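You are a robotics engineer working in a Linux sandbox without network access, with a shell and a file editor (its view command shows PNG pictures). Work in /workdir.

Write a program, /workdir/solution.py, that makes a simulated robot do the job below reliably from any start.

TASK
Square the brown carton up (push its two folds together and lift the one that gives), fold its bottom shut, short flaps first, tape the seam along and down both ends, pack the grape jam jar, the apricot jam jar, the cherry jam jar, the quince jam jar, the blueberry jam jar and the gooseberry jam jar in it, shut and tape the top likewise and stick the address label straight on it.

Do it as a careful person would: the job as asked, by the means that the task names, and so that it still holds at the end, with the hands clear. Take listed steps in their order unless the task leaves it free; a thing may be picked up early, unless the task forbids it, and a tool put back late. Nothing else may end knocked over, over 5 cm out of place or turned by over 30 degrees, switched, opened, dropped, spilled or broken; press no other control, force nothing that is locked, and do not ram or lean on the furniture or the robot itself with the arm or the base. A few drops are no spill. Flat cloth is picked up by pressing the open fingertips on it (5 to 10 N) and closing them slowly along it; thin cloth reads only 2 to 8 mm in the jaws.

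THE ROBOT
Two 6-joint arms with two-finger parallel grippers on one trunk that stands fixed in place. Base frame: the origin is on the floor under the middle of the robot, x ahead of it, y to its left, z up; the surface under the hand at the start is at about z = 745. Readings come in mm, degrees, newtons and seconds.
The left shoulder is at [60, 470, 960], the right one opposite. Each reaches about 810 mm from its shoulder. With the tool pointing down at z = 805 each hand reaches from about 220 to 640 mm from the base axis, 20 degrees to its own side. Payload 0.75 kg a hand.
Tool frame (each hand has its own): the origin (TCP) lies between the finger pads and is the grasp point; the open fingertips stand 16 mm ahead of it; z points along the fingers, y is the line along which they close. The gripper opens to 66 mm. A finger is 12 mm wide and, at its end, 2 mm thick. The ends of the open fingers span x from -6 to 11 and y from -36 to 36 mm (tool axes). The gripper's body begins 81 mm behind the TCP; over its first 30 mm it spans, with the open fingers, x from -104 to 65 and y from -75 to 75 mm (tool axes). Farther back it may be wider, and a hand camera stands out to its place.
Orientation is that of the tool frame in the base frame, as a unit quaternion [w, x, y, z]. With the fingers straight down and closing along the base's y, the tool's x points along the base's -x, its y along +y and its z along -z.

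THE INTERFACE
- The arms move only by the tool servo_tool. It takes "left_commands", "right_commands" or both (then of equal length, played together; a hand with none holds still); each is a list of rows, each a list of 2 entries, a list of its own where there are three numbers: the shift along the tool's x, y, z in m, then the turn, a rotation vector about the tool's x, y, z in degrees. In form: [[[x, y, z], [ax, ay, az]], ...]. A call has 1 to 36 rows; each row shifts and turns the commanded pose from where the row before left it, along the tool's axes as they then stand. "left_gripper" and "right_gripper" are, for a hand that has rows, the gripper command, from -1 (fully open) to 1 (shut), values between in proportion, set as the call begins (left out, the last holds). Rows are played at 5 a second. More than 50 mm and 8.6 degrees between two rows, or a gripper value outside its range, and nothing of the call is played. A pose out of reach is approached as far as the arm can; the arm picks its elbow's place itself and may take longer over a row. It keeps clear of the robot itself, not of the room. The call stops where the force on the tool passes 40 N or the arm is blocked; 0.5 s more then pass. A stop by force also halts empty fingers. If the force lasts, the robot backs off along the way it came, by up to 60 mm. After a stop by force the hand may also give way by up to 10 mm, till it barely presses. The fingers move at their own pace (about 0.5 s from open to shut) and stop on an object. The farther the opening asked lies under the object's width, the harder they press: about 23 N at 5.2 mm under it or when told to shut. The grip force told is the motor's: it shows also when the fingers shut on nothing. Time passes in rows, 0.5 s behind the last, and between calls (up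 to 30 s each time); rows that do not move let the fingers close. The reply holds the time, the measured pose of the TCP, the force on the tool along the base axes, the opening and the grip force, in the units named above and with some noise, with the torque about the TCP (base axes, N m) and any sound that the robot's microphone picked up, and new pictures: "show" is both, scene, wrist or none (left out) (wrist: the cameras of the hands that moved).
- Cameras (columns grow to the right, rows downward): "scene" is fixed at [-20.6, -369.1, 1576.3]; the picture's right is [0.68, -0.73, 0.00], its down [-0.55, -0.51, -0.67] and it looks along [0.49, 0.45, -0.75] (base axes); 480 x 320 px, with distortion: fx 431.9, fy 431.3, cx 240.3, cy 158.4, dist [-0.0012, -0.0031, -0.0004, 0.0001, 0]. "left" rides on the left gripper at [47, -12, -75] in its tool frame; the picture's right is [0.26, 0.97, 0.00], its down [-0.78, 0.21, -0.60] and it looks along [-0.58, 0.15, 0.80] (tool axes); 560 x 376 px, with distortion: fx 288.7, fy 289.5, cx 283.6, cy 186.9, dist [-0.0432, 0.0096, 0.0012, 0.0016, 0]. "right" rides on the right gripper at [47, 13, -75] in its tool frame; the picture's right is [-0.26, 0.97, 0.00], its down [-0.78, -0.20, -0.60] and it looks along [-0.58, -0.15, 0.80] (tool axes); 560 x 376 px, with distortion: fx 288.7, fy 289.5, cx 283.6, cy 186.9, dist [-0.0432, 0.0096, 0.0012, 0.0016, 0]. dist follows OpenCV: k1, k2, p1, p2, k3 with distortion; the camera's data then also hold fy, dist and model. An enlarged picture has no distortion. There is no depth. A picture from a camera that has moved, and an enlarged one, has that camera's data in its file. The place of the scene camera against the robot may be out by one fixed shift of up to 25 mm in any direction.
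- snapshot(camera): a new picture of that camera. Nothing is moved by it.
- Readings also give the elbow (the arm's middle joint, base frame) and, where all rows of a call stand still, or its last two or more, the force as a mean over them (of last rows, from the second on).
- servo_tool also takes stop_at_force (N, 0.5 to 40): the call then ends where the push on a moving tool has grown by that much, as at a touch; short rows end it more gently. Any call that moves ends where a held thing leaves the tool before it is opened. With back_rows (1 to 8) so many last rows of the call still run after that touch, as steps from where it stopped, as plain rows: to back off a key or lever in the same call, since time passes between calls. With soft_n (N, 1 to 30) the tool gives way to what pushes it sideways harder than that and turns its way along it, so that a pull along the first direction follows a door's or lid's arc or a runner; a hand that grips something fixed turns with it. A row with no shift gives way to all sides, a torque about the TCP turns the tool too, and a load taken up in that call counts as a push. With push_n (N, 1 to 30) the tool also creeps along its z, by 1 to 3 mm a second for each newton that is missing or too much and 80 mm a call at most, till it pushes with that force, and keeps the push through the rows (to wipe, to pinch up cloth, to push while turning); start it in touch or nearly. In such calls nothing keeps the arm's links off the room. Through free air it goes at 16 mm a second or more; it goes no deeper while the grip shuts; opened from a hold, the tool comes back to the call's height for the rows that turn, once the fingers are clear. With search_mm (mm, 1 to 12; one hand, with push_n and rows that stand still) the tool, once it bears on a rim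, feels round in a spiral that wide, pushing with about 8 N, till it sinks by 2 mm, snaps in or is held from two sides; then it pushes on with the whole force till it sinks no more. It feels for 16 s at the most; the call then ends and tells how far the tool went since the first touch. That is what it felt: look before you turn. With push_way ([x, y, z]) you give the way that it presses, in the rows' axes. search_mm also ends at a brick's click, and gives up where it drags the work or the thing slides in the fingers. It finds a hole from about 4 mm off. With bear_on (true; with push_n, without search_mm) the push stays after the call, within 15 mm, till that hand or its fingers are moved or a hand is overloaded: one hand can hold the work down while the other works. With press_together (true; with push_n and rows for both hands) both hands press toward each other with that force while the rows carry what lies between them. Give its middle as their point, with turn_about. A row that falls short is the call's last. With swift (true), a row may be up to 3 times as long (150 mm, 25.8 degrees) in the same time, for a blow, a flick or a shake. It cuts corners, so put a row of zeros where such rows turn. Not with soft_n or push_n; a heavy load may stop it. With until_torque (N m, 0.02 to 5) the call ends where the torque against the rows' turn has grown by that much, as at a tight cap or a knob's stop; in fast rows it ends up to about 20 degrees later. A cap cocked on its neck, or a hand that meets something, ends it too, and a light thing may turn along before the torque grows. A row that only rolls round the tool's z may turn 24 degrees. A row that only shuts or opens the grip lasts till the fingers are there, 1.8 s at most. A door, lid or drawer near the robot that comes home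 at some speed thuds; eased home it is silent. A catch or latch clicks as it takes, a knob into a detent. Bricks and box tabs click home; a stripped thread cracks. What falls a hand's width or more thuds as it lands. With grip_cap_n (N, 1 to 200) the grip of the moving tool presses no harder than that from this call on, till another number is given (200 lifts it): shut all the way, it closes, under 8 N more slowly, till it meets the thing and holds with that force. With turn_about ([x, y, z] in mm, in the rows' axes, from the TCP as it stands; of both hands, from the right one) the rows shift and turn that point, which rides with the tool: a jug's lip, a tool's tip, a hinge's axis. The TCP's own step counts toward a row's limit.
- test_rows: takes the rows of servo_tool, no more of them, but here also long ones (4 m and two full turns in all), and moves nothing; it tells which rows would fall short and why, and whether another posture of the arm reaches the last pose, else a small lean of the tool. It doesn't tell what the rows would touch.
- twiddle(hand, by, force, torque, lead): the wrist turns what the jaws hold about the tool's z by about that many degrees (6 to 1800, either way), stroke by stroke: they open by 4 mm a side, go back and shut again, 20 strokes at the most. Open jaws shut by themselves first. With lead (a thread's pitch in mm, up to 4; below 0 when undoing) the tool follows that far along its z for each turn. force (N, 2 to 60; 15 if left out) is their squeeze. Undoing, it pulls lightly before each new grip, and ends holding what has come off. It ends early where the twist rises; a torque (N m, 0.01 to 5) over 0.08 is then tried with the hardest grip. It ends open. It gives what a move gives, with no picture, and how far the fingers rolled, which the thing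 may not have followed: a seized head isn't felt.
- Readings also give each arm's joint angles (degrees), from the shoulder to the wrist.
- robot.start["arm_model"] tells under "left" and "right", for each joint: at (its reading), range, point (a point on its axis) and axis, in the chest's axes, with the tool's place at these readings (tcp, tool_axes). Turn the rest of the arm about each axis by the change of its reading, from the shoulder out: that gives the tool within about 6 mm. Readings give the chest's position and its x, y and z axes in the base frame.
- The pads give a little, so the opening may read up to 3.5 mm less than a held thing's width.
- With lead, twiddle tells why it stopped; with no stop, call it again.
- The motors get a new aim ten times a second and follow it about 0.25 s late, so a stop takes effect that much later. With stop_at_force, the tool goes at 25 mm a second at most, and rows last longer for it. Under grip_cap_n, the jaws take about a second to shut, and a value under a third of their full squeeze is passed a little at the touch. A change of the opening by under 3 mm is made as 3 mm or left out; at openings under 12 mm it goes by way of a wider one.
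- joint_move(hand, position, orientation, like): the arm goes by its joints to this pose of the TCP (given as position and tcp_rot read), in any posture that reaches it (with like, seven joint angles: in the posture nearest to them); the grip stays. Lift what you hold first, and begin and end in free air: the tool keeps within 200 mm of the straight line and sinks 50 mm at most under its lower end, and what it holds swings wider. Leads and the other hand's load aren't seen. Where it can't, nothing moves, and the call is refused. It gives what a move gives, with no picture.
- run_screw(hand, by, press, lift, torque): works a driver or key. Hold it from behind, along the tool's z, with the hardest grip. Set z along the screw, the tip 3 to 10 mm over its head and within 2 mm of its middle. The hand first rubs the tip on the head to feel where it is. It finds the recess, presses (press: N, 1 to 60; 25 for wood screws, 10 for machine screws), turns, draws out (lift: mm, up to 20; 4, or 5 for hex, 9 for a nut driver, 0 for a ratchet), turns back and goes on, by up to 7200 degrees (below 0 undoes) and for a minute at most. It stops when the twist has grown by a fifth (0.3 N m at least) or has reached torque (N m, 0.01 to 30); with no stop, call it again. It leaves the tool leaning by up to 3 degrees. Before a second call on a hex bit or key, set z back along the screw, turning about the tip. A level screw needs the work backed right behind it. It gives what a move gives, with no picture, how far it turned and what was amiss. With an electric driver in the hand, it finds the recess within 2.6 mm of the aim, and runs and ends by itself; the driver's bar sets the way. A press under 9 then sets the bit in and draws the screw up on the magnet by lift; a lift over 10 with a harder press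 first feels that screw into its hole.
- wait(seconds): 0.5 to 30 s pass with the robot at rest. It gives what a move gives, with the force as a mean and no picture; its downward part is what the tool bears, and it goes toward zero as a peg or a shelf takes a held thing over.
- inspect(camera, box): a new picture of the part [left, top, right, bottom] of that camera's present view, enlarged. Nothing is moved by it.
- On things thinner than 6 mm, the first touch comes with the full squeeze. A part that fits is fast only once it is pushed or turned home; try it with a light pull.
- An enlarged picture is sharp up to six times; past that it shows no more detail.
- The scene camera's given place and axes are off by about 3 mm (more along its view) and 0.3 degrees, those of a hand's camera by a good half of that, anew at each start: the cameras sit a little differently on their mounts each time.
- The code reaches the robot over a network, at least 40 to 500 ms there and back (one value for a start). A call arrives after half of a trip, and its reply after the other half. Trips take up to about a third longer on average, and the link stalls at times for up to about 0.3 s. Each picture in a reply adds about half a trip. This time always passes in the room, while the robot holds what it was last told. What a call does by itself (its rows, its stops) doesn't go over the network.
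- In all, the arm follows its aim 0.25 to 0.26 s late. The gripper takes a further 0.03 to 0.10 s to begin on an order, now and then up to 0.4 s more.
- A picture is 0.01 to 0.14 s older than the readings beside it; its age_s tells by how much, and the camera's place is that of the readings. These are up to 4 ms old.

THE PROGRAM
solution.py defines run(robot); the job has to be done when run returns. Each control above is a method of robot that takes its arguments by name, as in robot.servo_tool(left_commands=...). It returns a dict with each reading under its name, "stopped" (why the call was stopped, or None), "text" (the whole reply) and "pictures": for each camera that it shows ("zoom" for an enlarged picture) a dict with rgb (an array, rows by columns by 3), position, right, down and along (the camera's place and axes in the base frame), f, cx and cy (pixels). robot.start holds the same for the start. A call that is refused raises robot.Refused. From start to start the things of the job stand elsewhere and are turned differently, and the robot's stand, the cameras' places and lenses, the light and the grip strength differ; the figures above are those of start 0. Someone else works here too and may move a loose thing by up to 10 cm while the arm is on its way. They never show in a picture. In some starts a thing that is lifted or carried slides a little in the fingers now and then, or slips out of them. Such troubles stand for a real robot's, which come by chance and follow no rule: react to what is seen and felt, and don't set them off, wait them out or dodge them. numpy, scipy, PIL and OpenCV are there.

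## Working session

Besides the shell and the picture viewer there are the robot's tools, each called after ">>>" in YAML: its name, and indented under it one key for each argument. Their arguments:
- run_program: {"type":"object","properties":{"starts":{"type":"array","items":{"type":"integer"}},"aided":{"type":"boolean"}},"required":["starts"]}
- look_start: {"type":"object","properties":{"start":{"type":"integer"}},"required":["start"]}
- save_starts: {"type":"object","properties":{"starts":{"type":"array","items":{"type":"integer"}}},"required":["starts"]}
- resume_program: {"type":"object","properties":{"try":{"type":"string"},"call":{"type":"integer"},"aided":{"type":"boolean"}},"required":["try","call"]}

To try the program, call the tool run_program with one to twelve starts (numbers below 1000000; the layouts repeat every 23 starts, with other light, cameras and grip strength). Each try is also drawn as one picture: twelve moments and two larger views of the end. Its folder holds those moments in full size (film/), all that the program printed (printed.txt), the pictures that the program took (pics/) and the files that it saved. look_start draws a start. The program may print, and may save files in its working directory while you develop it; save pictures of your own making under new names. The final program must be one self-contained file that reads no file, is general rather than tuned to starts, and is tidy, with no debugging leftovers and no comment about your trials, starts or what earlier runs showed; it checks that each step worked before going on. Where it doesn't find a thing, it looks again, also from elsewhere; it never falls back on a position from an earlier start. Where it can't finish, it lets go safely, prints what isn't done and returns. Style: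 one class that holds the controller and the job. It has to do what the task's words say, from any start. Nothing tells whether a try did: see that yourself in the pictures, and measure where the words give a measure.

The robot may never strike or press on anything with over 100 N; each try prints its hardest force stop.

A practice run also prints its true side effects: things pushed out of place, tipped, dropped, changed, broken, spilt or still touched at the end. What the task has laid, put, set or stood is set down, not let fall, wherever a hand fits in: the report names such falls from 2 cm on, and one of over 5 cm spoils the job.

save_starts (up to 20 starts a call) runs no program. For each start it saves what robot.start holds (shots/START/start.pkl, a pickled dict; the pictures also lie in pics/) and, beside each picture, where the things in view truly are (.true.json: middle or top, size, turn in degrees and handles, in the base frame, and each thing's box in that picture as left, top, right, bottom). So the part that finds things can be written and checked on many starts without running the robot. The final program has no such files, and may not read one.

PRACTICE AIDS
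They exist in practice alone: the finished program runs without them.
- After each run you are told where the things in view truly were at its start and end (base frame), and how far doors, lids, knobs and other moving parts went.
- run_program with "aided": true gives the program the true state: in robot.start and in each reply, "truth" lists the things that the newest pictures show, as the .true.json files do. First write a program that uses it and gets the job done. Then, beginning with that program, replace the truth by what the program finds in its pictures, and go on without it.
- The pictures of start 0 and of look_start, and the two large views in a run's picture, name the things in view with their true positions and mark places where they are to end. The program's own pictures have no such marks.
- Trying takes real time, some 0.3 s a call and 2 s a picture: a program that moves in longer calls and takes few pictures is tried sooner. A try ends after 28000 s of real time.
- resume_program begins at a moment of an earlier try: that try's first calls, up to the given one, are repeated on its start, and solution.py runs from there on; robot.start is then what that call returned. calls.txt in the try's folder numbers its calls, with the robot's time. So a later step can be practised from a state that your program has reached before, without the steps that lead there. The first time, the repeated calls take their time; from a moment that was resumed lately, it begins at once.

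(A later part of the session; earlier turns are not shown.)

```bash
cd /workdir; cat dev.py sk.py gun.py mk.sh show.sh dry.py
```

```text
import pickle, traceback, copy, time, os, glob
np.set_printoptions(precision=1,suppress=True,linewidth=250)
class Dev(Packer):
    SKIP=('robot','last','f','LOG','ST','n','picked')
    def __init__(s,robot):
        s.f=open('log.txt','w'); s.LOG=[]; s.ST={}; s.n=0; s.T={}
        super().__init__(robot); s.scene=robot.start['pictures'].get('scene'); s.absorb(robot.start)
        if 'RESUME' in globals():
            n,S=pickle.load(open('/workdir/runs/'+RESUME[0]+'/st.pkl','rb'))[RESUME[1]]; s.__dict__.update(S); s.n=n
    def absorb(s,r):
        for t in r.get('truth') or []: s.T[t['name'].replace('brown carton ','')]=t
    def mark(s,name):
        s.ST[name]=(s.n,copy.deepcopy({k:v for k,v in s.__dict__.items() if k not in s.SKIP and not callable(v)})); pickle.dump(s.ST,open('st.pkl','wb')); s.note('MARK',name,'call',s.n)
    def note(s,*a): print(*a,file=s.f,flush=True)
    def call(s,tool,**a):
        r=super().call(tool,**a); s.n+=1; s.absorb(r)
        s.LOG.append((s.n,tool,{k:v for k,v in a.items() if 'commands' not in k},r,dict(s.q),dict(s.offset),dict(s.mount))); return r
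    def rep(s,tag,hands,r,want):
        o=f"{s.n} {tag} t{s.last['t']:.0f}"
        for h in hands:
            p,R=s.measured(h); o+=f" |{h[0]} {p.round()} e{(p-want[h][0]).round(1)} r{np.linalg.norm(rotvec(R@want[h][1].T)):.0f} F{np.array(r[h+'_ft_force']).round()} w{r[h+'_gripper_width']:.0f}"
        if r.get('stopped'): o+=' STOP '+r['stopped'][:130]
        for k in r:
            if k not in('text','truth','pictures','stopped','t','arm_model') and not k.startswith(('left_','right_','chest','left joints','right joints','stopped in')): o+=f' [{k}: {r[k]}]'
        o=o.replace('. ',' ').replace('.]',']').replace('-0 ','0 ').replace('-0]','0]')
        while '  ' in o: o=o.replace('  ',' ')
        s.note(o.replace('[ ','['))
    def play(s,paths,*a,**k):
        for h,v in paths.items():
            if s.track(h,v,s.q[h]) is None:
                q=s.q[h]
                for i,(p,R) in enumerate(v):
                    q2=ik(h,p,R,q)
                    if q2 is None or margin(q2-s.offset[h])<1.5: s.note('UNREACH',h,i,len(v),p,q,q2); break
                    q=q2
        r=super().play(paths,*a,**k); s.rep('play',paths,r,{h:v[-1] if v else s.aim(h) for h,v in paths.items()}); return r
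    def swing(s,h,q):
        r=super().swing(h,q); s.rep('swing',[h],r,{h:fk(h,q)}); 
        if abs(s.read_joints(h)+s.offset[h]-q).max()>5: s.note('   POSTURE',q,s.read_joints(h))
        return r
    def obstacles(s): return s.fixed+s.extra
    def world(s,start):
        import sys; sys.path.insert(0,'/workdir'); import lay; L=lay.layout(start)
        f=lambda k,lo,hi: block(lo,hi,vec(*L[k][0],745),rot(EZ,L[k][1]))
        s.fixed=[PLATFORM,block((0,-900,700),(900,900,745)),f('feeder',(-60,-84,0),(60,59,76)),f('board',(-135,-90,0),(135,90,10)),f('board',(-117,-72,0),(117,72,68)),block((0,-300,0),(20,300,400),vec(640,0,745),rot(EY,20))]; s.extra=[]
    def carton(s):
        """middle, axes from the truth of the front wall and a flap"""
        r=s.call('snapshot',camera='scene'); s.state(r=r); T={t['name'].replace('brown carton ',''):t for t in r['truth']}
        W={k:vec(*T[n]['centre']) for k,n in(('f','brown carton'),('k','back wall'),('l','left wall'),('r','right wall')) if n in T}
        Z=-vec(*[T[n] for n in('back wall','left wall','right wall') if n in T][0]['axis'])
        if 'f' in W and 'k' in W: M=(W['f']+W['k'])/2; X=np.cross(W['f']-W['k'],Z)
        else: M=(W['l']+W['r'])/2; X=W['r']-W['l']
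        return M,frame(Z,x=X)
    def state(s,cam='scene',r=None):
        if r is None: r=s.call('snapshot',camera=cam)
        o=''
        for t in sorted(r.get('truth') or [],key=lambda t:t['name']):
            n=t['name'].replace('brown carton ','')
            if 'now' in t and (abs(t['now'])<0.6 or n=='back wall' and 'left wall' in str(r['truth'])): continue
            if 'now' in t: o+=f" {''.join(w[0] for w in n.split()) if n[0]!='b' else 'k'+''.join(w[0] for w in n.split()[1:])}={t['now']:g}"
            elif n in('brown carton',) or 'tape' in n and 'gun' not in n: o+=f" {n[-6:]}:{[int(x) for x in t.get('centre',t.get('top'))]} y{t.get('yaw')} t{t.get('tilt')}"
        s.note('   STATE',o); return r
    def zoom(s,P,half,cam='scene',c=None):
        c=c or s.scene
        X=np.array([c['right'],c['down'],c['along']])@(np.array(P,float)-c['position']); u=c['cx']+c['f']*X[0]/X[2]; v=c['cy']+c['f']*X[1]/X[2]; w=c['f']*half/X[2]
        h_,w_=c['rgb'].shape[:2]
        r=s.call('inspect',camera=cam,box=[int(max(0,u-1.5*w)),int(max(0,v-w)),int(min(w_,u+1.5*w)),int(min(h_,v+w))]); s.state(r=r); return r
    def cached_cal(s,start):
        for h,v in zip(HANDS,pickle.load(open('/workdir/cal.pkl','rb'))[start]):
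            s.offset[h],s.mount[h]=v[:6],v[6:]; s.resync(h)
def run(robot):
    b=Dev(robot)
    try: job(b)
    except Exception: b.note(traceback.format_exc()); print('EXC')
    pickle.dump(b.LOG,open('log.pkl','wb'))
def heading(az,el,x=None,y=None): return frame(rot(EZ,az)@rot(EY,el)@EX,x=x,y=y)
def wzoom(b,hand,P,half):
    """enlarged wrist picture round base point P"""
    p,R=b.measured(hand); sg=-SIDE[hand]
    C=p+R@(vec(47,-12*sg,-75)+b.mount[hand][:3]); A=R@np.array([[.26*sg,.97,0],[-.78,.2*sg,-.6],[-.58,.15*sg,.8]]).T
    X=(vec(*P)-C)@A; u=283.6+289*X[0]/X[2]; v=187+289*X[1]/X[2]; w=289*half/X[2]
    return b.call('inspect',camera=hand,box=[int(max(0,u-1.5*w)),int(max(0,v-w)),int(min(560,u+1.5*w)),int(min(376,v+w))])
def tip(d,P,t,x):
    t=np.radians(t); z=d*np.sin(t)-EZ*np.cos(t); R=frame(z,x=x); return P-16*z,R
def both(b,l,r,step=30,**k): return b.play({'left':b.line(b.aim('left'),l,step),'right':b.line(b.aim('right'),r,step)},**k)
def cam_at(hand,P,dist,az,el):
    """tool pose with the camera dist from P, looking along azimuth az, el degrees down; P lies 18 deg above the picture's middle"""
    d=rot(EZ,az)@rot(EY,el)@EX
    R=down(az,-(90-el)+20); return vec(*P)-dist*d-R@vec(47,-12*(1 if hand=='left' else -1),-75),R
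WALLS=('front','right','back','left')
def cmodel(A,R,th):
    """per wall: middle, way, inner normal. R columns: u (A to D), w (to the top), n"""
    u,w,n=R.T; s=u*cos(th)+n*sin(th); P=[A,A+200*u,A+200*u+140*s,A+140*s,A]; out={}
    for k,name in enumerate(WALLS):
        d=unit(P[k+1]-P[k]); m=np.cross(d,w); out[name]=((P[k]+P[k+1])/2-1.75*m,d,m,P[k],P[k+1])
    return out
def cfit(b,cams=('scene',),say=True,r=None):
    T={}
    for cam in ([None] if r else [])+list(cams if not r else ()):
        for t in (r if cam is None else b.call('snapshot',camera=cam)).get('truth') or []: T[t['name'].replace('brown carton ','')]=t
    fl={n:t for n,t in T.items() if n.endswith('flap')}
    def res(x):
        R=rot(x[3:6],1); M=cmodel(x[:3],R,x[6]); o=[]
        for n,t in T.items():
            if n=='brown carton': o+=list(M['front'][0]-t['centre'])
            elif n.endswith('wall'): o+=list(M[n.split()[0]][0]-t['centre'])+list(30*(-R[:,1]-t['axis']))+[2*((180-x[6] if n[0]=='b' else x[6])-t['now'])]
            elif n in fl:
                c,d,m,_,_=M[n.split()[0]]; sg=1 if 'top' in n else -1; h=48.5 if n[0] in 'fb' else 44.5; pv=c+sg*h*R[:,1]
                o+=list(pv-t['pivot'])+list(0.5*(pv+35.5*(sg*R[:,1]*cos(t['now'])+m*sin(t['now']))-t['centre']))+list(30*(sg*d-t['axis']))
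        return np.array(o)
    if len(res(np.zeros(7)))<12: b.note('   FIT few',list(T)); return getattr(b,'fit',None)
    s=min((least_squares(res,np.r_[300,0,750,v,th]) for v in ([0,0,0],[-90,0,0],[90,0,0],[0,0,100]) for th in(10,80)),key=lambda s:s.cost)
    R=rot(s.x[3:6],1); b.fit=s.x[:3],R,s.x[6]; b.flaps={**getattr(b,'flaps',{}),**{n:t['now'] for n,t in fl.items()}}
    if say: b.note('   FIT A',s.x[:3].round(1),'u',(np.degrees([np.arctan2(R[1,0],R[0,0]),np.arcsin(R[2,0])])).round(1),'w',R[:,1].round(2).tolist(),f'th {s.x[6]:.1f} rms {np.sqrt(np.mean(s.fun**2)):.1f}',' '.join(f"{n[0] if n[0]!='b' else 'k'}{n.split()[1][0]}={t['now']:.0f}" for n,t in sorted(fl.items()) if abs(t['now'])>0.9),[(n,t.get('centre')) for n,t in T.items() if 'tape' in n and 'gun' not in n] or '')
    return b.fit
def squeeze_pose(M,out,half,up,alpha,cam,over=0):
    R=frame(-(out*cos(alpha)+up*sin(alpha)),x=cam*up)
    return M+out*(half-over)-16*R[:,2]-(3+6*np.sign(R[:,0]@-out))*R[:,0],R
def carry(b,M0,A0,M1,A1,axis,spot,bottom=70,top=70,over=11):
    """axis: index of the squeezed local axis; spot: local contact offset"""
    half=(LONG,SHORT)[axis]; corners=skin(carton_boxes(np.zeros(3),np.eye(3),bottom,top)[0],999)
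    v=rotvec(A1@A0.T); n=max(4,int(np.linalg.norm(v)/5),int(np.linalg.norm(M1-M0)/15)); path=[(M0,A0)]
    for t in np.linspace(0,1,n+1):
        A=rot(v,t)@A0; M=M0+(M1-M0)*t; M[2]=745+12-(corners@A.T)[:,2].min(); path.append((M,A))
    path.append((M1+4*EZ,A1)); path.append((M1-2*EZ,A1))
    b.note('carton room',min(gaps(M+skin(carton_boxes(np.zeros(3),np.eye(3),bottom,top)[0],30)@A.T,b.fixed[:1]+b.fixed[2:]).min() for M,A in path))
    plan={}
    for hand in HANDS:
        o=np.eye(3)[axis]*np.sign((A0+A1)[1,axis])*-SIDE[hand]; best=(-999,)
        for alpha,rho,cam in itertools.product((15,25,35,45,55,65),range(-75,76,15),(1,-1)):
            up=rot(o,rho)@A0.T@EZ
            if (A1@up)[2]<0.2: continue
            f=lambda M,A,ov,up=up,alpha=alpha,cam=cam,o=o:squeeze_pose(M+A@spot,A@o,half,A@up,alpha,cam,ov)
            P=[f(M0,A0,-30)]+[f(M,A,0) for M,A in path[::2]]+[f(M1,A1,0),f(M1,A1,-30)]
            val,Q=ease(hand,P,b.fixed)
            if val>0: val=min(val,*[clearance(hand,q,carton_boxes(M,A,bottom,top),66,60)+15 for q,(M,A) in((Q[1],path[0]),)])
            if val>best[0]: best=(val,Q,f,alpha,rho,cam)
        plan[hand]=best; b.note(hand,best[0],best[3:],best[1][0],best[1][-1])
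    b.extra=carton_boxes(M0,A0,bottom,top)
    for hand in HANDS: b.travel(hand,plan[hand][1][0])
    f={h:plan[h][2] for h in HANDS}
    go=lambda L,step,turn=6,**k:b.play({h:b.line(b.aim(h),[f[h](*a) for a in L],step,turn) for h in HANDS},**k)
    go([(M0,A0,-8)],12,grips={h:66 for h in HANDS}); b.state(r=go([(M0,A0,over)],3,show='scene'))
    k=len(path)//2
    b.state(r=go([(M,A,over) for M,A in path[1:k]],20,show='scene'))
    b.state(r=go([(M,A,over) for M,A in path[k:]],20,show='scene'))
    go([(M1,A1,-5)],3); b.state(r=go([(M1,A1,-35)],10,show='scene'))
    b.extra=carton_boxes(M1,A1,bottom,top)
def hook_pose(P,ex,side,elev,tilt,turn,cam,width=66):
    """lowest inner tip corner of the far finger at P; the hand comes from the given side of the fold"""
    ey=np.cross(EZ,ex)*side
    m=unit(-ex*cos(turn)-ey*sin(turn))*cos(tilt)+EZ*sin(tilt)
    flat=unit(np.cross(EZ,m)); flat*=np.sign(flat@ey); up=np.cross(m,flat); up*=np.sign(up[2])
    back=flat*cos(elev)+up*sin(elev)
    y=m*cos(5)-back*sin(5); z=-(back*cos(5)+m*sin(5))
    R=frame(z,y=cam*y)
    return P-16*z+y*width/2+(6*np.sign(R[2,0])-3)*R[:,0],R
def stop_pose(P,yaw,lean):
    R=down(yaw,-lean); return P-16*R[:,2]+3*R[:,0]+12*sin(max(lean,0))*EZ,R
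def corners(side,width=66): return np.array([[3+x,side*width/2,16] for x in(-6,6)])
def claw(P,inward,side,elev,tilt,turn,cam,width=66):
    """inner pad of one finger faces `inward`; its leading tip corner is at P; the hand leans to `side` (a vector along the fold)"""
    m=(inward*cos(turn)+side*sin(turn))*cos(tilt)+EZ*sin(tilt)
    flat=unit(np.cross(EZ,m)); flat*=np.sign(flat@side); up=np.cross(m,flat); up*=np.sign(up[2])
    back=flat*cos(elev)+up*sin(elev)
    y=m*cos(5)-back*sin(5); R=frame(-(back*cos(5)+m*sin(5)),y=cam*y)
    C=corners(-cam,width)@R.T
    return P-C[np.argmax(C@inward)],R
def flat(b):
    b.state(); t=b.T['inside']; yaw=t['yaw']; Rc=rot(EZ,yaw); c=vec(*t['top'])+Rc@vec(70,42,0); c[2]=745
    b.extra=[block((-170,-119,0),(170,119,13),c,Rc)]; return c,yaw,Rc[:,0],Rc[:,1]
def prod(P,toward,lean,cam):
    """narrow side of the fingertips faces `toward`, leaning back; the leading tip corner is at P. cam=1: the hand camera leads"""
    R=frame(toward*sin(lean)-EZ*cos(lean),x=cam*toward)
    return P-R@(TIP+6*cam*EX),R
def thin(P,toward,lean,x):
    R=frame(toward*sin(lean)-EZ*cos(lean),x=x); return P-R@TIP-1.6*R[:,1]*np.sign(R[:,1]@toward),R
def choose(b,hand,options,make,boxes=None,width=66,start=60,other=False):
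    boxes=b.fixed if boxes is None else boxes; best=(-1e9,None)
    for k,o in enumerate(options):
        val,Q=ease(hand,make(*o),boxes,width,start)
        if other and val>-20: val=min([val]+[arms_apart({**b.q,hand:q})-6 for q in Q])
        val=min(val,12)-0.01*k
        if val>best[0]: best=val,o
        if val>=12-0.01*k: break
    b.note('choose',hand,round(best[0],1),best[1]); return best[1]
def pin_pose(P,toward,az,cam,lean=45):
    t=rot(EZ,az)@toward
    return thin(P-6*abs(sin(az))*toward,t,lean,cam*np.cross(t,EZ))
def tube_boxes(A,R,th,lo=-118.5,hi=118.5):
    return [block((-np.linalg.norm(q-p)/2,-2,lo),(np.linalg.norm(q-p)/2,2,hi),c,np.c_[d,np.cross(R[:,1],d),R[:,1]]) for c,d,m,p,q in cmodel(A,R,th).values()]
def tube_points(th):
    return np.concatenate([skin(x,40) for x in tube_boxes(np.zeros(3),np.eye(3),th)])
def standing(M,yaw,th,up):
    """A and axes of the tube standing at M with u at the yaw; up=+1: top up"""
    u=rot(EZ,yaw)@EX; w=up*EZ; n=np.cross(u,w); A=vec(*M[:2],0)-100*u-70*(u*cos(th)+n*sin(th)); A[2]=745+118.5
    return A,np.c_[u,w,n]
def arch(p0,R0,p1,R1,points,high=90,n=16):
    """poses from one to the other that keep the carried points (tool frame) high over the table in between"""
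    v=rotvec(R1@R0.T); out=[]
    for t in np.linspace(0,1,n+1):
        R=rot(v,t)@R0; p=p0+(p1-p0)*t; p[2]=745+high-(points@R.T)[:,2].min(); out.append((p,R))
    return out+[(p1,R1)]
def diagonal(th): return np.hypot(200+140*cos(th),140*sin(th)),np.degrees(np.arctan2(140*sin(th),200+140*cos(th)))
def cradle(M,az,th,sg,pitch,width,over=0,cam=1,height=138):
    """sg=+1: corner B, which lies toward az from M; tube bottom-up"""
    L,a=diagonal(th); out=sg*(rot(EZ,az-a+th/2)@EX); P=vec(*M[:2],745+height)+sg*(L/2-over)*(rot(EZ,az)@EX)
    P=P+out*(3.5/sin(th/2)-width/2/np.tan(np.radians(th/2)))
    R=frame(-out*cos(pitch)-EZ*sin(pitch),x=-cam*EZ)
    return P-R@(TIP+6*np.sign(R[:,0]@-out)*EX),R
def middle(fit):
    A,R,th=fit; u,w,n=R.T; return A+100*u+70*(u*cos(th)+n*sin(th)),np.degrees(np.arctan2(u[1],u[0]))
def place(b,hand,M1,yaw1):
    A,R,th=cfit(b); M,yaw=middle(b.fit); b.extra=tube_boxes(A,R,th); up=np.sign(R[2,1])
    W=cmodel(A,R,th); k=max(('front','back'),key=lambda k:-SIDE[hand]*W[k][0][1]); c,d,m,_,_=W[k]
    T=rot(EZ,yaw1-yaw); M1=vec(*M1[:2],M[2])
    def path(cam):
        R0=frame(-EZ,x=cam*d); p0=c+70*EZ-3*R0[:,0]; p1=M1+T@(p0-M)
        return [(p0+90*EZ,R0),(p0,R0),(p0+12*EZ,R0),(p1+12*EZ,T@R0),(p1,T@R0),(p1+90*EZ,T@R0)]
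    P=path(*choose(b,hand,[(1,),(-1,)],path))
    b.go(hand,*P); b.move(hand,P[1],grip=50,step=20); b.grip(hand,0); b.move(hand,*P[2:4],step=15); b.move(hand,P[4],step=4); b.grip(hand,30); b.move(hand,P[5])
    cfit(b); b.extra=tube_boxes(*b.fit)
def pusher(P,inward,lean,cam=1):
    """both fingertips side by side, narrow side toward `inward`, leaning back; leading tip corner at P"""
    return prod(P,inward,lean,cam)
def fork(P,i,lean,side,cam,width):
    """outer finger's inner tip edge at P, pushing along i; body leans outward by lean and along i x z by side"""
    R=rot(i,side)@frame(i*sin(lean)-EZ*cos(lean),x=cam*np.cross(i,EZ)); y=R[:,1]*np.sign(R[:,1]@i)
    return P-R@TIP+y*width/2+6*abs(sin(side))*EZ,R
def flap_point(M,i,long,a,r,along=0):
    return M-(70 if long else 100)*i+(48.5 if long else 44.5)*EZ+r*(EZ*cos(a)+i*sin(a))+3.5*(EZ*sin(a)-i*cos(a))+along*np.cross(i,EZ)
ROLLER=vec(230,-35,0)
def gun_axes(s,psi):
    X=-np.cos(np.radians(psi))*EZ+np.sin(np.radians(psi))*s; Z=np.cross(EZ,s); return np.c_[X,np.cross(Z,X),Z]
def gstate(b,cam='scene'):
    b.T.pop('red tape gun',0); r=b.call('snapshot',camera=cam); g=b.T.get('red tape gun')
    if g:
        p,R=b.measured('right'); Rg=R@b.gR.T; o=p-Rg@b.gp
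        b.note('   GUN handle err',(vec(*g['handles'][0])-o)@Rg,'centre',(vec(*g['centre'])-o)@Rg,g['yaw'],g['tilt'],[ (k,v) for k,v in g.items() if k not in('name','centre','size','yaw','tilt','foot_top_z','handles','box')],[t for t in r['truth'] if 'tape' in t['name'] and 'gun' not in t['name']])
def gun_pose(b,P,Rg): return P+Rg@(b.gp-ROLLER),Rg@b.gR
def take_gun(b,G,yaw,pitch=34,x=42):
    Rg=rot(EZ,yaw); b.gp=vec(x,0,-4); b.gR=down(0,-pitch); b.G=G,yaw
    p,R=G+Rg@b.gp,Rg@b.gR
    b.go('right',(p-70*R[:,2],R),(p,R)); b.move('right',(p-35*R[:,2],R),grip=50); b.settle('right',1.5); b.move('right',(p,R),step=10); b.note(b.grip('right',0))
    b.load['right']=(0.62,b.gR.T@(vec(109,28,0)-b.gp))
    b.held['right']=(np.concatenate([skin(block((70,-47,-29),(243,78,29)),30),skin(block((-65,-11,-15),(70,11,15)),40)])-b.gp)@b.gR
    b.shift('right',30*EZ,step=6); b.shift('right',110*EZ); gstate(b,'right')
    g=b.T.get('red tape gun')
    if g:
        p,R=b.measured('right'); H=(vec(*g['handles'][0])-p)@R; C=(vec(*g['centre'])-p)@R; d=b.gR@(C-H)
        droop=np.degrees(np.arctan2(-d[2],d[0])); b.gR=down(0,-pitch-droop); b.gp=-b.gR@H; b.note('droop',droop,b.gp,d)
def roller(b,r,M,u):
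    g=[t for t in r.get('truth') or [] if t['name']=='red tape gun']
    if not g: return
    g=g[0]; H,C=vec(*g['handles'][0]),vec(*g['centre']); Z=b.measured('right')[1]@b.gR.T@EZ; d=unit(C-H); Z=unit(Z-d*(d@Z))
    X=rot(Z,-10.4)@d; P=C+137*X-52*np.cross(Z,X); v=np.cross(EZ,u); A=np.c_[u,v,EZ]
    p,R=b.measured('right'); P0=p+R@b.gR.T@(ROLLER-b.gp)
    b.note('      ROLLER',((P-M)@A).round(),'vs model',((P-P0)@A).round(),'psi',round(np.degrees(np.arctan2(-X@u,-X[2]))),'side',round(np.degrees(np.arcsin(X@v)))); return P-P0
def true_right(b):
    o=vec(-1.71,.34,-.31,2.94,1.56,3.67); b.q['right']=b.q['right']+o-b.offset['right']; b.offset['right']=o
    b.gp=vec(47.5,0,-3); b.gR=down(0,-39.7); b.load['right']=(0.62,b.gR.T@(vec(109,28,0)-b.gp))
def taper(b):
    u=b.u; cfit(b); T=middle(b.fit)[0]+52*EZ; ab=b.gR.T@(ROLLER-b.gp)
    at=lambda a,z,psi,v=0:gun_pose(b,T+a*u+z*EZ+v*np.cross(EZ,u),gun_axes(-u,psi))
    def mv(*L,step=6,F=None,pic=None,**k):
        r=b.move('right',*[at(*a) for a in L],step=step,turn=3,about=ab,pushes=None if F is None else {'right':np.r_[F[0]*u+F[1]*EZ,ab]},**k)
        r=b.zoom(T+L[-1][0]*u*0.8-10*EZ,95) if pic else b.call('snapshot',camera='scene'); roller(b,r,T,u)
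    return T,u,np.cross(EZ,u),at,mv
#!/bin/sh
cd /workdir; (sed '/^def run(robot)/,$d' core.py; cat dev.py "$@") > solution.py; python3 -m py_compile solution.py
#!/bin/sh
# show.sh [cols] [scale] [glob]
rm -f /workdir/v/a.png; D=$(ls -dt /workdir/runs/* | head -1); echo $D; date +%H:%M; cut -c1-250 $D/log.txt | sed 's/ w \[[^]]*\]//; s/ rms 0.[0-9]//' | grep -v "${X:-zzzz}" | tail -${N:-60}; python3 /workdir/mont.py /workdir/v/a.png ${1:-3} ${2:-1} $(ls $D/pics/${3:-*zoom}.png 2>/dev/null| grep -v /000_ | tail -${K:-12}) 2>/dev/null
"""kinematic dry run of solution.py from its RESUME point"""
import pickle,os,sys,copy,numpy as np
sys.path.insert(0,'/workdir'); os.makedirs('/tmp/dry',exist_ok=True); os.chdir('/tmp/dry')
import solution as S
from scipy.spatial.transform import Rotation
n,_=pickle.load(open(f'/workdir/runs/{S.RESUME[0]}/st.pkl','rb'))[S.RESUME[1]]
L=[e for e in pickle.load(open(f'/workdir/runs/{S.RESUME[0]}/log.pkl','rb')) if e[0]<=n]
class Fake:
    class Refused(Exception): pass
    def __init__(s):
        s.start=dict([e[3] for e in L if 'left_position' in e[3]][-1]); s.r=dict(s.start)
        pics=[e[3] for e in L if e[3].get('truth')]; s.truth=pics[-1]['truth'] if pics else []
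        sc=[e[3]['pictures']['scene'] for e in L if 'scene' in e[3].get('pictures',{})]; s.start['pictures']={'scene':sc[-1]} if sc else {}; s.b=None
    def reply(s,a={}):
        b=s.b
        for h in S.HANDS:
            q=b.q[h]-b.offset[h]
            if a.get('hand')==h and 'like' in a: q=np.delete(a['like'],2)
            p,R=S.fk(h,q); x,y,z,w=Rotation.from_matrix(R).as_quat()
            s.r.update({h+'_position':p,h+'_tcp_rot':[w,x,y,z],h+'_joint angles':np.insert(q,2,0)})
            if h+'_gripper' in a: s.r[h+'_gripper_width']=33*(1-a[h+'_gripper'])
        return dict(s.r,stopped=None,text='',truth=s.truth,pictures={})
    def __getattr__(s,k): return lambda **a:s.reply(a)
f=Fake(); b=S.Dev(f); f.b=b; b.dry=True
b.rep=lambda *a:None; S.cfit=lambda b,*a,**k:b.fit
try: S.job(b); print('dry ok')
except Exception:
    import traceback; print(''.join(traceback.format_exc().splitlines(True)[3:5]+traceback.format_exc().splitlines(True)[-1:]))
print(''.join(l for l in open('log.txt') if 'STATE' not in l and 'GUN' not in l and 'MARK' not in l)[-1500:].replace('\n',' ; '))
```

```bash
cd /workdir; for f in e18 e19 e20 e21 e22 e23 e24 e25 e27 e30; do echo "## $f"; cat $f.py; done
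```

```text
## e18
RESUME=('038_start4','a')
def job(b):
    dz,dr=-3.2*EZ,-3.7*EZ
    c,yaw,ex,ey=flat(b); b.fixed=b.fixed[:5]; A=c-170*ex; B=c+170*ex
    f=lambda P,tilt=16:claw(P+dz+10*ey,-ex,ey,50,tilt,-8,1)
    g=lambda P,lean=-12:prod(P+dr+10*ey,ex,lean,-1)
    both(b,[f(B+10*ex+15*EZ)],[g(A-8*ex+50*EZ),g(A-8*ex+15*EZ)],grips={'left':66,'right':0})
    both(b,[f(B+10*ex)],[g(A-8*ex)],3,pushes={'right':-4*EZ,'left':-2*EZ})
    b.move('right',g(A-2*ex),step=2); A,R,_=cfit(b); ex=R[:,0]; c=A+170*ex; c[2]=745; B=c+170*ex; A=c-170*ex; b.mark('b')
    def arc(th,over=0,low=0): return c+(30+140*cos(th)-over+low*-cos(th))*ex+((140-low)*sin(th))*EZ
    cfit(b,r=b.move('left',f(arc(0,4)),step=3,show='both'))
    cfit(b,r=b.play({'left':[f(arc(0,4))]*4,'right':[g(A-2*ex)]*4},pushes={'left':-4*ex,'right':4*ex-6*EZ},show='scene'))
    for th in (4,8,12): cfit(b,r=b.move('left',f(arc(th,4)),step=4,show='scene'))
    for H in (7,10,15):
        cfit(b,r=b.play({'left':[f(arc(12,4))]*4,'right':[g(A-2*ex)]*4},pushes={'left':-H*ex,'right':H*ex-6*EZ},show='both'))
        if b.fit[2]>10: break
    for th in (18,25,35): cfit(b,r=b.move('left',f(arc(th,4)),step=4,show='scene'))
## e19
RESUME=('040_start4','a')
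def job(b):
    b.world(4); dz,dr=-3.2*EZ,-3.7*EZ
    c,yaw,ex,ey=flat(b); A=c-170*ex; B=c+170*ex
    o=choose(b,'right',[(a,k) for a in (0,-10,10,-20,20,-30,30) for k in (1,-1)],lambda a,k:[pin_pose(A+90*ex-y*ey,ey,a,k) for y in (140,100)],width=0)
    g=lambda y,z:pin_pose(A+90*ex-y*ey+z*EZ+dr,ey,*o)
    f=lambda P,tilt=22:claw(P+dz-35*ey,-ex,ey,45,tilt,-12,1)
    def at(y,z,**k):
        b.move('right',g(y,z),step=2,**k); e=b.measured('right')[0]-b.aim('right')[0]; return z+e[2]
    b.go('right',g(145,30),g(100,0))
    b.move('right',g(140,10)); dr=dr+at(140,-4)*EZ; b.note('table',dr)
    at(140,5.5); at(126,5.5); b.settle('right',1)
    at(114,5.5); at(111,3); b.note('LANDED',at(108,-1))
    b.move('right',g(108,2),pushes={'right':-10*EZ}); A1,R,_=cfit(b); ex1=R[:,0]; c=A1+170*ex1; c[2]=745; B=c+170*ex1
    b.move('left',f(B+10*ex+20*EZ),f(B+10*ex-1*EZ),step=4); b.mark('b')
    def arc(th,over=0,low=0): return c+(30+140*cos(th)-over+low*-cos(th))*ex1+((140-low)*sin(th))*EZ
    d=ex+0.28*ey
    cfit(b,r=b.move('left',f(arc(0,0)),step=3,show='scene',pushes={'left':-4*d}))
    cfit(b,r=b.move('left',f(arc(6)),f(arc(12)),step=4,show='scene'))
    if b.fit[2]<7: return
    cfit(b,r=b.move('right',g(100,2),step=3,show='scene',pushes={'right':-10*EZ+4*ey}))
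    H=10; cfit(b,r=b.play({'right':[g(100,2)]*3,'left':[f(arc(12))]*3},pushes={'right':-25*EZ+H*d/2,'left':-H*d},show='scene'))
    for th in (18,25): cfit(b,r=b.move('left',f(arc(th,0,4)),step=4,show='scene'))
    if b.fit[2]<15: return
    b.mark('b2')
    for t0,t1 in ((30,45),(50,70),(75,85)): cfit(b,r=b.move('left',*[f(arc(th,-3,10)) for th in range(t0,t1+1,5)],step=12,show='scene'))
    b.mark('c')
    cfit(b,r=b.move('left',*[f(arc(th,-3,10)) for th in range(80,34,-5)],f(arc(35,-25,0)),step=15,pushes={'left':0*ex},show='scene'))
    b.move('right',g(100,10),g(140,30),pushes={'right':0*ex}); cfit(b); b.mark('d')
## e20
RESUME=('048_start4','d')
def job(b):
    A,R,th=cfit(b); u,w,n=R.T; b.extra=tube_boxes(A,R,th)
    b.go('left',(vec(380,330,1050),down(0)))
    M=vec(335,40,0); az=90; A1,R1=standing(M,az-diagonal(th)[1],th,-1); pts=tube_points(th)
    def path(d,a,pitch,cam):
        H=140*(EX*cos(th)+EZ*sin(th))+d*EX-48.5*EY+1.75*EZ
        Rt=frame(rot(EZ,a)@EY,y=cam*EZ); pt=H-26*EY
        tilt=rot(u,-pitch); R0=tilt@R@Rt; p0=A+R@H-28*w+3*n
        held=(pts-pt)@Rt
        return [(p0-75*w+10*n,R0),(p0,R0)]+arch(p0,R0,A1+R1@pt,R1@Rt,held)
    o=choose(b,'right',[(d,a,p,c) for p in (25,35) for d in (35,20) for a in (0,-15,15) for c in (1,-1)],path)
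    P=path(*o); val,Q=ease('right',P,b.fixed,66,60); b.note(Q[0],Q[-1])
    b.move('right',b.aim('right'),grip=66)
    b.travel('right',Q[0]); b.move('right',P[1],step=15); b.note(b.grip('right',0)); cfit(b,r=b.call('snapshot',camera='scene'))
    cfit(b,r=b.move('right',P[2],step=20,show='scene'))
    cfit(b,r=b.move('right',*P[3:-1],show='scene'))
    cfit(b,r=b.move('right',(P[-1][0]+15*EZ,P[-1][1]),show='scene'))
    cfit(b,r=b.move('right',P[-1],step=5,show='scene'))
    b.grip('right',30); cfit(b,r=b.shift('right',90*EZ,show='scene')); b.mark('a')
    A,R,th=b.fit; u,w,n=R.T; b.extra=tube_boxes(A,R,th); M=A+100*u+70*(u*cos(th)+n*sin(th)); az=np.degrees(np.arctan2(u[1],u[0]))+diagonal(th)[1]
    f=lambda h,t,over=0:cradle(M,az,t,-SIDE[h],30,26,over)
    for h in HANDS: b.note(ease(h,[f(h,th,-70)]+[f(h,t) for t in (th,90,120,150)],b.fixed)[0]); b.go(h,f(h,th,-70),f(h,th),f(h,150))
    go=lambda L,step,**k:cfit(b,r=b.play({h:b.line(b.aim(h),[f(h,*a) for a in L],step) for h in HANDS},show='scene',**k))
    go([(th,-5)],15,grips={h:26 for h in HANDS}); b.mark('b')
    for t0,t1 in ((50,90),(100,130),(135,148)): go([(t,4) for t in np.linspace(t0,t1,5)],10)
    go([(t,0) for t in np.linspace(140,90,6)]+[(90,-40)],10); b.mark('c')
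## e21
RESUME=('050_start4','c')
def job(b):
    b.go('right',(vec(300,-250,1050),down(0)))
    place(b,'left',(345,40),-30); b.mark('a')
    M,yaw=middle(b.fit); u=rot(EZ,yaw)@EX
    def g(h,a,r,side):
        i=u if h=='left' else -u
        P=M-100*i+44.5*EZ+r*(EZ*cos(a)+i*sin(a))+3.5*(EZ*sin(a)-i*cos(a))
        p,R=prod(P,i,np.interp(a,(0,90),(30,10)),1); T=rot(u,side*SIDE[h]); return P+T@(p-P),T@R
    o={h:choose(b,h,[(0,),(10,),(20,),(30,)],lambda s:[g(h,*a,s) for a in((-25,60),(0,55),(45,50),(90,45),(130,35))]) for h in HANDS}
    f=lambda h,a,r:g(h,a,r,*o[h])
    for h in HANDS: b.go(h,f(h,-25,60),f(h,0,55),f(h,90,45))
    go=lambda L,step=10,**k:cfit(b,r=b.play({h:b.line(b.aim(h),[f(h,*a) for a in L],step) for h in HANDS},show='scene',**k))
    go([(0,55)],grips={h:30 for h in HANDS}); b.mark('b')
    go([(15,55),(30,55)]); go([(45,55),(60,55)]); go([(45,55),(30,55),(15,55),(0,55)])
    go([(15,55),(30,55),(45,55),(60,55),(75,50),(90,50)]); go([(105,45),(120,42)]); go([(135,38)]); go([(110,45),(90,50),(60,55),(30,55)])
## e22
RESUME=('052_start4','a')
def job(b):
    W=44
    for long in (0,1):
        cfit(b); M,yaw=middle(b.fit); u=rot(EZ,yaw)@EX; i0=np.cross(u,EZ) if long else u; I={'left':i0,'right':-i0}
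        g=lambda h,a,r,out,*o:fork(flap_point(M,I[h],long,a,r)-out*I[h],I[h],*o,W)
        o={h:choose(b,h,[(l,s,c) for l in (20,30) for s in (0,10,-10,20,-20) for c in (1,-1)],lambda *s:[g(h,*a,*s) for a in((0,95,18),(0,15,0),(45,50,0),(90,50,0),(90 if long else 125,50,0))]) for h in HANDS}
        f=lambda h,a,r,out=0:g(h,a,r,out,*o[h])
        for h in HANDS: b.go(h,f(h,0,95,18),f(h,90,50))
        def go(step=12,**L): cfit(b,r=b.play({h:b.line(b.aim(h),[f(h,*a) for a in v],step) for h,v in L.items()},{h:W for h in L},show='scene'))
        go(left=[(0,95,18),(0,55,18),(0,55,4)],right=[(0,95,18),(0,55,18),(0,15,10),(0,15,0)])
        end=90 if long else 115
        go(left=[(a,55) for a in (0,15,30)]); go(left=[(a,53) for a in np.linspace(45,end,5)])
        go(left=[(a,53) for a in np.linspace(end,30,4)]+[(0,55,25),(0,-12,12),(0,-12,0)])
        go(right=[(0,55,4)]+[(a,55) for a in (0,15,30)]); go(right=[(a,53) for a in np.linspace(45,end+(0 if long else 15),5)])
        go(right=[(a,53) for a in np.linspace(end,30,4)]+[(0,95,25)],left=[(0,-12,15),(0,95,25)])
        b.extra=tube_boxes(*b.fit); b.mark('ab'[long])
## e23
RESUME=('054_start4','a')
def job(b):
    cfit(b); M,yaw=middle(b.fit); M=M-3.5*EZ; u=rot(EZ,yaw)@EX; v=np.cross(EZ,u)
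    def go(step=12,grips=None,**L): return cfit(b,r=b.play({h:b.line(b.aim(h),P,step) for h,P in L.items()},grips,show='scene'))
    l=lambda a,r,out=0:fork(flap_point(M,u,0,a,r)+20*v-out*u,u,35,0,1,0)
    r=lambda a,r,up=0:fork(flap_point(M,-u,0,a,r)-15*v+up*EZ,-u,0,-14,-1,66)
    b.note(l(90,40)[1][:,0]@v,r(90,66)[1][:,0]@v,r(90,66)[1][:,2]@v)
    b.go('right',r(40,70),r(92,66),r(92,67,60))
    go(left=[l(20,85),l(45,50),l(70,44),l(93,42)],grips={'left':0})
    go(right=[r(45,52),r(70,52),r(92,54)],grips={'right':66}); b.note(round(arms_apart(b.q)))
    go(right=[r(92,67,0)],step=5); b.note(round(arms_apart(b.q))); wzoom(b,'right',M+48*EZ-15*v,70); b.mark('a')
    go(left=[l(70,44),l(45,50),l(10,95,10)])
    g=lambda a,r,out,lean,al,side,cam:fork(flap_point(M,-v,1,a,r)+out*v+al*u,-v,lean,side,cam,0)
    o=choose(b,'left',[(al,s,c) for al in (-20,-35,-50) for s in (0,15,-15,25,-25) for c in (1,-1)],lambda *o:[g(0,100,40,25,*o),g(30,55,0,30,*o),g(60,50,0,35,*o)],other=True)
    l=lambda a,r,out,lean:g(a,r,out,lean,*o)
    b.extra=tube_boxes(*b.fit); b.go('left',l(0,100,40,25),l(60,55,0,35)); b.note(round(arms_apart(b.q)))
    go(left=[l(0,62,20,25),l(0,62,0,25),l(15,58,0,25),l(30,55,0,30)],step=6); b.note(round(arms_apart(b.q)))
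    go(left=[l(45,52,0,35),l(60,50,0,35)],step=6); b.note(round(arms_apart(b.q))); b.mark('b')
    if b.flaps['back bottom flap']<35 and not hasattr(b,'dry'): return
    go(right=[r(92,67,80)])
    go(left=[l(75,50,0,35),l(92,50,0,35)],step=6)
    g2=lambda a,r,out,lean,al,side,cam:fork(flap_point(M,v,1,a,r)-out*v+al*u,v,lean,side,cam,0)
    o2=choose(b,'right',[(al,s,c) for al in (0,20) for s in (0,15,-15,25,-25) for c in (1,-1)],lambda *o:[g2(0,100,40,25,*o),g2(30,55,0,30,*o),g2(90,50,0,35,*o)],other=True)
    r=lambda a,r,out,lean:g2(a,r,out,lean,*o2)
    b.go('right',r(0,100,40,25),r(90,55,0,35))
    go(right=[r(0,62,20,25)],grips={'right':0}); go(right=[r(0,62,0,25),r(15,58,0,25),r(30,55,0,30)],step=6)
    go(right=[r(45,52,0,35),r(60,50,0,35),r(75,50,0,35),r(92,50,0,35)],step=6); b.note(round(arms_apart(b.q))); b.zoom(M+50*EZ,130); b.mark('c')
    go(right=[r(60,55,0,35),r(20,90,0,35)],left=[l(60,55,0,35),l(20,90,0,35)]); b.mark('d')
## e24
RESUME=('058_start4','a')
def job(b):
    cfit(b); M,yaw=middle(b.fit); M=M-3.5*EZ; u=rot(EZ,yaw)@EX; v=np.cross(EZ,u); dry=hasattr(b,'dry')
    def go(step=12,grips=None,pushes=None,**L): return cfit(b,r=b.play({h:b.line(b.aim(h),P,step) for h,P in L.items()},grips,pushes,show='scene'))
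    l=lambda a,r,out=0:fork(flap_point(M,u,0,a,r)+20*v-out*u,u,35,0,1,0)
    r=lambda a,r,up=0:fork(flap_point(M,-u,0,a,r)-15*v+up*EZ,-u,0,-14,-1,66)
    go(right=[r(92,69,-3)],pushes={'right':-6*EZ})
    go(left=[l(70,44),l(45,50),l(10,95,10)])
    def g(a,back,al,lean,cam):
        H=M+70*v+48.5*EZ; R=frame(u*sin(lean)-EZ*cos(lean),y=cam*v); p=1.75*v+al*u+32*EZ-R@TIP-back*R[:,2]; T=rot(u,a)
        return H+T@p,T@R
    o=choose(b,'left',[(al,l,c) for al in (-55,-70) for l in (35,45,55) for c in (1,-1)],lambda *o:[g(a,k,*o) for a,k in((0,70),(0,0),(25,0),(45,0),(45,60))],other=True)
    l=lambda a,back=0:g(a,back,*o)
    b.extra=tube_boxes(*b.fit); b.go('left',l(0,70),l(45)); b.move('left',l(0),grip=40,step=15); b.note(b.grip('left',0))
    go(left=[l(a) for a in (5,10,15,20)],pushes={'left':-8*EZ}); go(left=[l(a) for a in range(25,46,5)]); b.mark('b')
    if b.flaps['back bottom flap']<25 and not dry: return
    go(right=[r(92,67,70)],pushes={'right':0*EZ}); b.grip('left',25,pushes={'left':0*EZ}); go(left=[l(35,70)]); b.mark('c')
    I={'left':-v,'right':v}
    g=lambda h,a,r,out,*o:fork(flap_point(M,I[h],1,a,r)-out*I[h],I[h],*o,0)
    o={h:choose(b,h,[(l,s,c) for l in (30,) for s in (0,10,-10,20,-20) for c in (1,-1)],lambda *s:[g(h,*a,*s) for a in((0,95,30),(0,0,0),(45,50,0),(90,50,0))]) for h in HANDS}
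    f=lambda h,a,r,out=0:g(h,a,r,out,*o[h])
    for h in HANDS: b.go(h,f(h,0,95,30),f(h,90,50))
    go(left=[f('left',*a) for a in((0,20,25),(0,-10,15),(0,-10,0))],right=[f('right',0,60,20)],grips={h:0 for h in HANDS})
    go(right=[f('right',a,58) for a in (0,15,30)],step=8); go(right=[f('right',a,48) for a in (45,60,75,94)],step=8,pushes={'right':-15*EZ})
    go(left=[f('left',*a) for a in((0,0,15),(10,58,10),(30,55),(45,52),(60,48),(75,48),(94,48))],step=8,pushes={'left':-10*EZ}); b.note(round(arms_apart(b.q))); b.zoom(M+50*EZ,130); b.mark('d')
    go(**{h:[f(h,60,55),f(h,20,90)] for h in HANDS},pushes={h:0*EZ for h in HANDS}); b.zoom(M+50*EZ,130); b.mark('e')
## e25
RESUME=('059_start4','b')
def job(b):
    cfit(b); M,yaw=middle(b.fit); M=M-3.5*EZ; u=rot(EZ,yaw)@EX; v=np.cross(EZ,u); dry=hasattr(b,'dry')
    def go(step=12,grips=None,pushes=None,**L): return cfit(b,r=b.play({h:b.line(b.aim(h),P,step) for h,P in L.items()},grips,pushes,show='scene'))
    r=lambda a,r,up=0:fork(flap_point(M,-u,0,a,r)-15*v+up*EZ,-u,0,-14,-1,66)
    cam=np.sign(b.aim('left')[1][:,1]@v)
    def l(a,back=0,al=-70,lean=55):
        H=M+70*v+48.5*EZ; R=frame(u*sin(lean)-EZ*cos(lean),y=cam*v); p=1.75*v+al*u+32*EZ-R@TIP-back*R[:,2]; T=rot(u,a)
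        return H+T@p,T@R
    go(right=[r(92,67,70)],pushes={'right':0*EZ})
    go(left=[l(a) for a in (50,55)]); go(left=[l(a) for a in (60,65)],pushes={'left':-12*EZ})
    g=lambda a,r,out,*o:fork(flap_point(M,v,1,a,r)-out*v-25*u,v,*o,0)
    o=choose(b,'right',[(30,s,c) for s in (0,10,-10,20,-20,30,-30) for c in (1,-1)],lambda *s:[g(*a,*s) for a in((0,95,30),(0,50,0),(45,50,0),(90,50,0))],other=True)
    f=lambda a,r,out=0:g(a,r,out,*o)
    b.extra=tube_boxes(*b.fit); b.go('right',f(0,95,30),f(90,50))
    go(right=[f(0,60,20)],grips={'right':0}); go(right=[f(a,62) for a in (0,8,15)],step=8); go(right=[f(a,60) for a in (22,30)],step=8)
    if b.flaps['front bottom flap']<18 and not dry: return
    go(right=[f(a,48) for a in (45,60,75,92)],step=8,pushes={'right':-10*EZ}); b.note(round(arms_apart(b.q))); b.mark('a')
    go(left=[l(a) for a in (55,45,35)],pushes={'left':0*EZ}); b.grip('left',30); go(left=[l(30,70)])
    def s(a,r,out=0,al=-72,lean=50):
        R=frame(u*sin(lean)-EZ*cos(lean),y=cam*v); return flap_point(M,-v,1,a,r)+(out-33)*v+al*u-R@TIP+6*sin(lean)*EZ,R
    go(left=[s(0,90,5)],grips={'left':66}); go(left=[s(10,55),s(30,52),s(45,48)]); go(left=[s(60,44),s(75,40),s(91,37)],pushes={'left':-16*EZ},step=6); b.note(round(arms_apart(b.q)))
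    go(right=[f(60,55),f(20,90,20)],pushes={'right':0*EZ}); b.zoom(M+50*EZ,130); b.M,b.u=M,u; b.mark('b')
    b.go('right',(vec(350,-400,1000),down(0))); b.grip('right',66,show='wrist'); b.note(b.T.get('red tape gun')); b.zoom(M+50*EZ,130); b.mark('c')
## e27
RESUME=('063_start4','a')
def job(b):
    true_right(b); T,u,v,at,mv=taper(b); p=-18; T-=4*EZ+4*v
    b.move('left',b.aim('left'),b.aim('left'),pushes={'left':-30*EZ})
    mv((135,30,p),(135,-38,p),step=15)
    mv((118,-38,p),step=3); a=112; z=-38
    def force(): return b.push['right'][:3]@-u+(b.measured('right')[0]-b.aim('right')[0])@u/3.6-0.65
    for F in (3,4,5,6,7,8,9):
        mv((a,z,p),(a,z,p),step=3,F=(-F,0)); h1='heard' in b.last; f1=force()
        mv((a,z+10,p),step=3); z+=10; b.note('F',F,round(f1,1),round(force(),1))
        a+=(b.measured('right')[0]-b.aim('right')[0])@u
        if any('heard' in e[3] for e in b.LOG[-4:]): break
        if z>-20: z=-38; mv((a,z,p),F=(-1,0))
    mv((a,z,p),pic=1); b.mark('w')
    mv((a,-8,p),step=3,pic=1); mv((a,2,p),step=3,pic=1); mv((a-2,9,p),step=3,pic=1); mv((a-8,14,p),(a-14,14,p),step=3,F=(-2,-5),pic=1)
    for a,F in ((75,15),(50,11),(25,7)): mv((a,12,p),F=(0,-F),pic=1)
## e30
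RESUME=('061_start4','a')
def job(b):
    cfit(b); M,yaw=middle(b.fit); M=M-3.5*EZ; u=rot(EZ,yaw)@EX; v=np.cross(EZ,u); dry=hasattr(b,'dry')
    def go(step=12,grips=None,pushes=None,**L): return cfit(b,r=b.play({h:b.line(b.aim(h),P,step) for h,P in L.items()},grips,pushes,show='scene'))
    cam=-1 if (b.aim('left')[1][:,0]@EZ)*0+np.cross(b.aim('left')[1][:,1],u)[1]*0+(rot(u,-65)@b.aim('left')[1][:,1])@v<0 else 1
    def l(a,back=0,al=-70,lean=55):
        H=M+70*v+48.5*EZ; R=frame(u*sin(lean)-EZ*cos(lean),y=cam*v); p=1.75*v+al*u+32*EZ-R@TIP-back*R[:,2]; T=rot(u,a)
        return H+T@p,T@R
    f=lambda a,r,out=0,al=45:fork(flap_point(M,v,1,a,r)-out*v+al*u,v,30,0,-1,0)
    go(right=[f(70,52,0,-25),f(70,52,0,45),f(92,48)],pushes={'right':-10*EZ})
    go(left=[l(a) for a in (55,45,35)],pushes={'left':0*EZ}); b.grip('left',30); go(left=[l(30,70)])
    def s(a,r,out=0,al=-15,lean=50):
        R=frame(u*sin(lean)-EZ*cos(lean),y=cam*v); return flap_point(M,-v,1,a,r)+(out-33)*v+al*u-R@TIP+6*sin(lean)*EZ,R
    go(left=[s(0,95,5,-70),s(0,95,5)],grips={'left':66}); go(left=[s(10,55),s(30,52),s(45,48)]); go(left=[s(60,44),s(75,40),s(91,37)],pushes={'left':-25*EZ},step=6); b.note(round(arms_apart(b.q)))
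    go(right=[f(60,55),f(20,90,20)],pushes={'right':0*EZ}); b.M,b.u=M,u
    b.extra=[block((-104,-74,-120),(104,74,54),M,rot(EZ,-30))]; true_right(b); b.load['right']=NO_LOAD
    take_gun(b,vec(268,-425,774),-7); b.mark('g')
    T,u,v,at,mv=taper(b); p=-18
    b.go('right',at(135,50,p),at(135,-40,p),at(0,12,-25),at(-115,-50,-50)); mv((135,-38,p),step=15); b.mark('a')
```

```bash
cd /workdir; sed -i "s/take_gun(b,vec(268,-425,774),-7); b.mark('g')/take_gun(b,vec(268,-425,774),-7); true_right(b); b.mark('g')/; s/T,u,v,at,mv=taper(b); p=-18/T,u,v,at,mv=taper(b); p=-19/" e30.py; ./mk.sh sk.py gun.py e30.py; python3 dry.py | tail -c 600
```

```text
dry ok
39 ; 0.0 ; 
```

>>> resume_program:
  try: "061_start4"
  call: 131
  aided: true

```text
start 4: the program ran to its end; ended at 360 s after 22 calls; force stops 0; side effects: jam carton back bottom is still touched; jam carton front bottom is still touched; jam tape gun is still touched; picture: runs/070_start4/film.png
truly, at the start (base frame, mm): grape jam jar middle [544.0, 383.0, 783.0], turned 126.0 degrees; brown carton inside top [317.0, -5.0, 818.0], turned 0.0 degrees; apricot jam jar middle [503.0, 463.0, 783.0], turned 104.0 degrees; cherry jam jar middle [467.0, 342.0, 783.0], turned 138.0 degrees; quince jam jar middle [425.0, 422.0, 783.0], turned 113.0 degrees; blueberry jam jar middle [389.0, 301.0, 783.0], turned 118.0 degrees; gooseberry jam jar middle [347.0, 381.0, 783.0], turned 130.0 degrees; address label middle [443.0, -176.0, 820.0], turned -87.0 degrees; brown carton left wall middle [286.0, 37.0, 753.0], turned to 2.0 degrees (shut 90.0, open 0.0); brown carton left bottom flap middle [287.0, -43.0, 753.0], turned to 0.0 degrees (shut 90.0, open 0.0); brown carton left top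 flap middle [286.0, 116.0, 753.0], turned to 0.0 degrees (shut 90.0, open 0.0); brown carton front bottom flap middle [317.0, -47.0, 747.0], turned to 0.0 degrees (shut 90.0, open 0.0); brown carton front top flap middle [316.0, 121.0, 747.0], turned to 0.0 degrees (shut 90.0, open 0.0); brown carton back wall middle [456.0, 38.0, 756.0], turned to 178.0 degrees (shut 90.0, open 0.0); brown carton back bottom flap middle [457.0, -46.0, 756.0], turned to 0.0 degrees (shut 90.0, open 0.0); brown carton back top flap middle [456.0, 121.0, 756.0], turned to 0.0 degrees (shut 90.0, open 0.0)
truly, at the end (base frame, mm): brown carton middle [301.0, -24.0, 864.0], turned -29.0 degrees; grape jam jar middle [544.0, 383.0, 783.0], turned 126.0 degrees; apricot jam jar middle [503.0, 463.0, 783.0], turned 104.0 degrees; quince jam jar middle [425.0, 422.0, 783.0], turned 113.0 degrees; blueberry jam jar middle [389.0, 301.0, 783.0], turned 118.0 degrees; gooseberry jam jar middle [347.0, 381.0, 783.0], turned 130.0 degrees; address label middle [443.0, -176.0, 820.0], turned -87.0 degrees; brown carton back bottom flap middle [348.0, 73.0, 912.0], turned to 90.3 degrees (shut 90.0, open 0.0); brown carton front bottom flap middle [318.0, 7.0, 912.0], turned to 90.3 degrees (shut 90.0, open 0.0); red tape gun middle [457.0, -30.0, 1027.0], turned -33.0 degrees; brown carton right bottom flap middle [390.0, 6.0, 908.0], turned to 90.0 degrees (shut 90.0, open 0.0); brown carton right wall middle [422.0, -10.0, 864.0], turned to 92.6 degrees (shut 90.0, open 0.0); brown carton back top flap middle [365.0, 104.0, 780.0], turned to 0.3 degrees (shut 90.0, open 0.0); brown carton front top flap middle [302.0, -23.0, 780.0], turned to 2.8 degrees (shut 90.0, open 0.0); brown carton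 right top flap middle [422.0, -10.0, 784.0], turned to 0.6 degrees (shut 90.0, open 0.0); label feeder middle [469.0, -175.0, 782.0], turned -87.0 degrees
truly, parts that move: brown carton left wall turns from 90 (shut) to 0 (open) degrees: 2 at the start, 2 to 135 on the way, 92.6 at the end; brown carton left bottom flap turns from 90 (shut) to 0 (open) degrees: 0 at the start, -4 to 103.6 on the way, 90 at the end; brown carton left top flap turns from 90 (shut) to 0 (open) degrees: 0 at the start, -1.4 to 0 on the way, -1.2 at the end; brown carton front bottom flap turns from 90 (shut) to 0 (open) degrees: 0 at the start, -1.7 to 90.3 on the way, 90.3 at the end; brown carton front top flap turns from 90 (shut) to 0 (open) degrees: 0 at the start, 0 to 3.4 on the way, 2.8 at the end; brown carton back wall turns from 90 (shut) to 0 (open) degrees: 178 at the start, 45 to 178 on the way, 87.4 at the end; brown carton back bottom flap turns from 90 (shut) to 0 (open) degrees: 0 at the start, -13.1 to 90.3 on the way, 90.3 at the end; brown carton back top flap turns from 90 (shut) to 0 (open) degrees: 0 at the start, -1.4 to 4.5 on the way, 0.3 at the end
```

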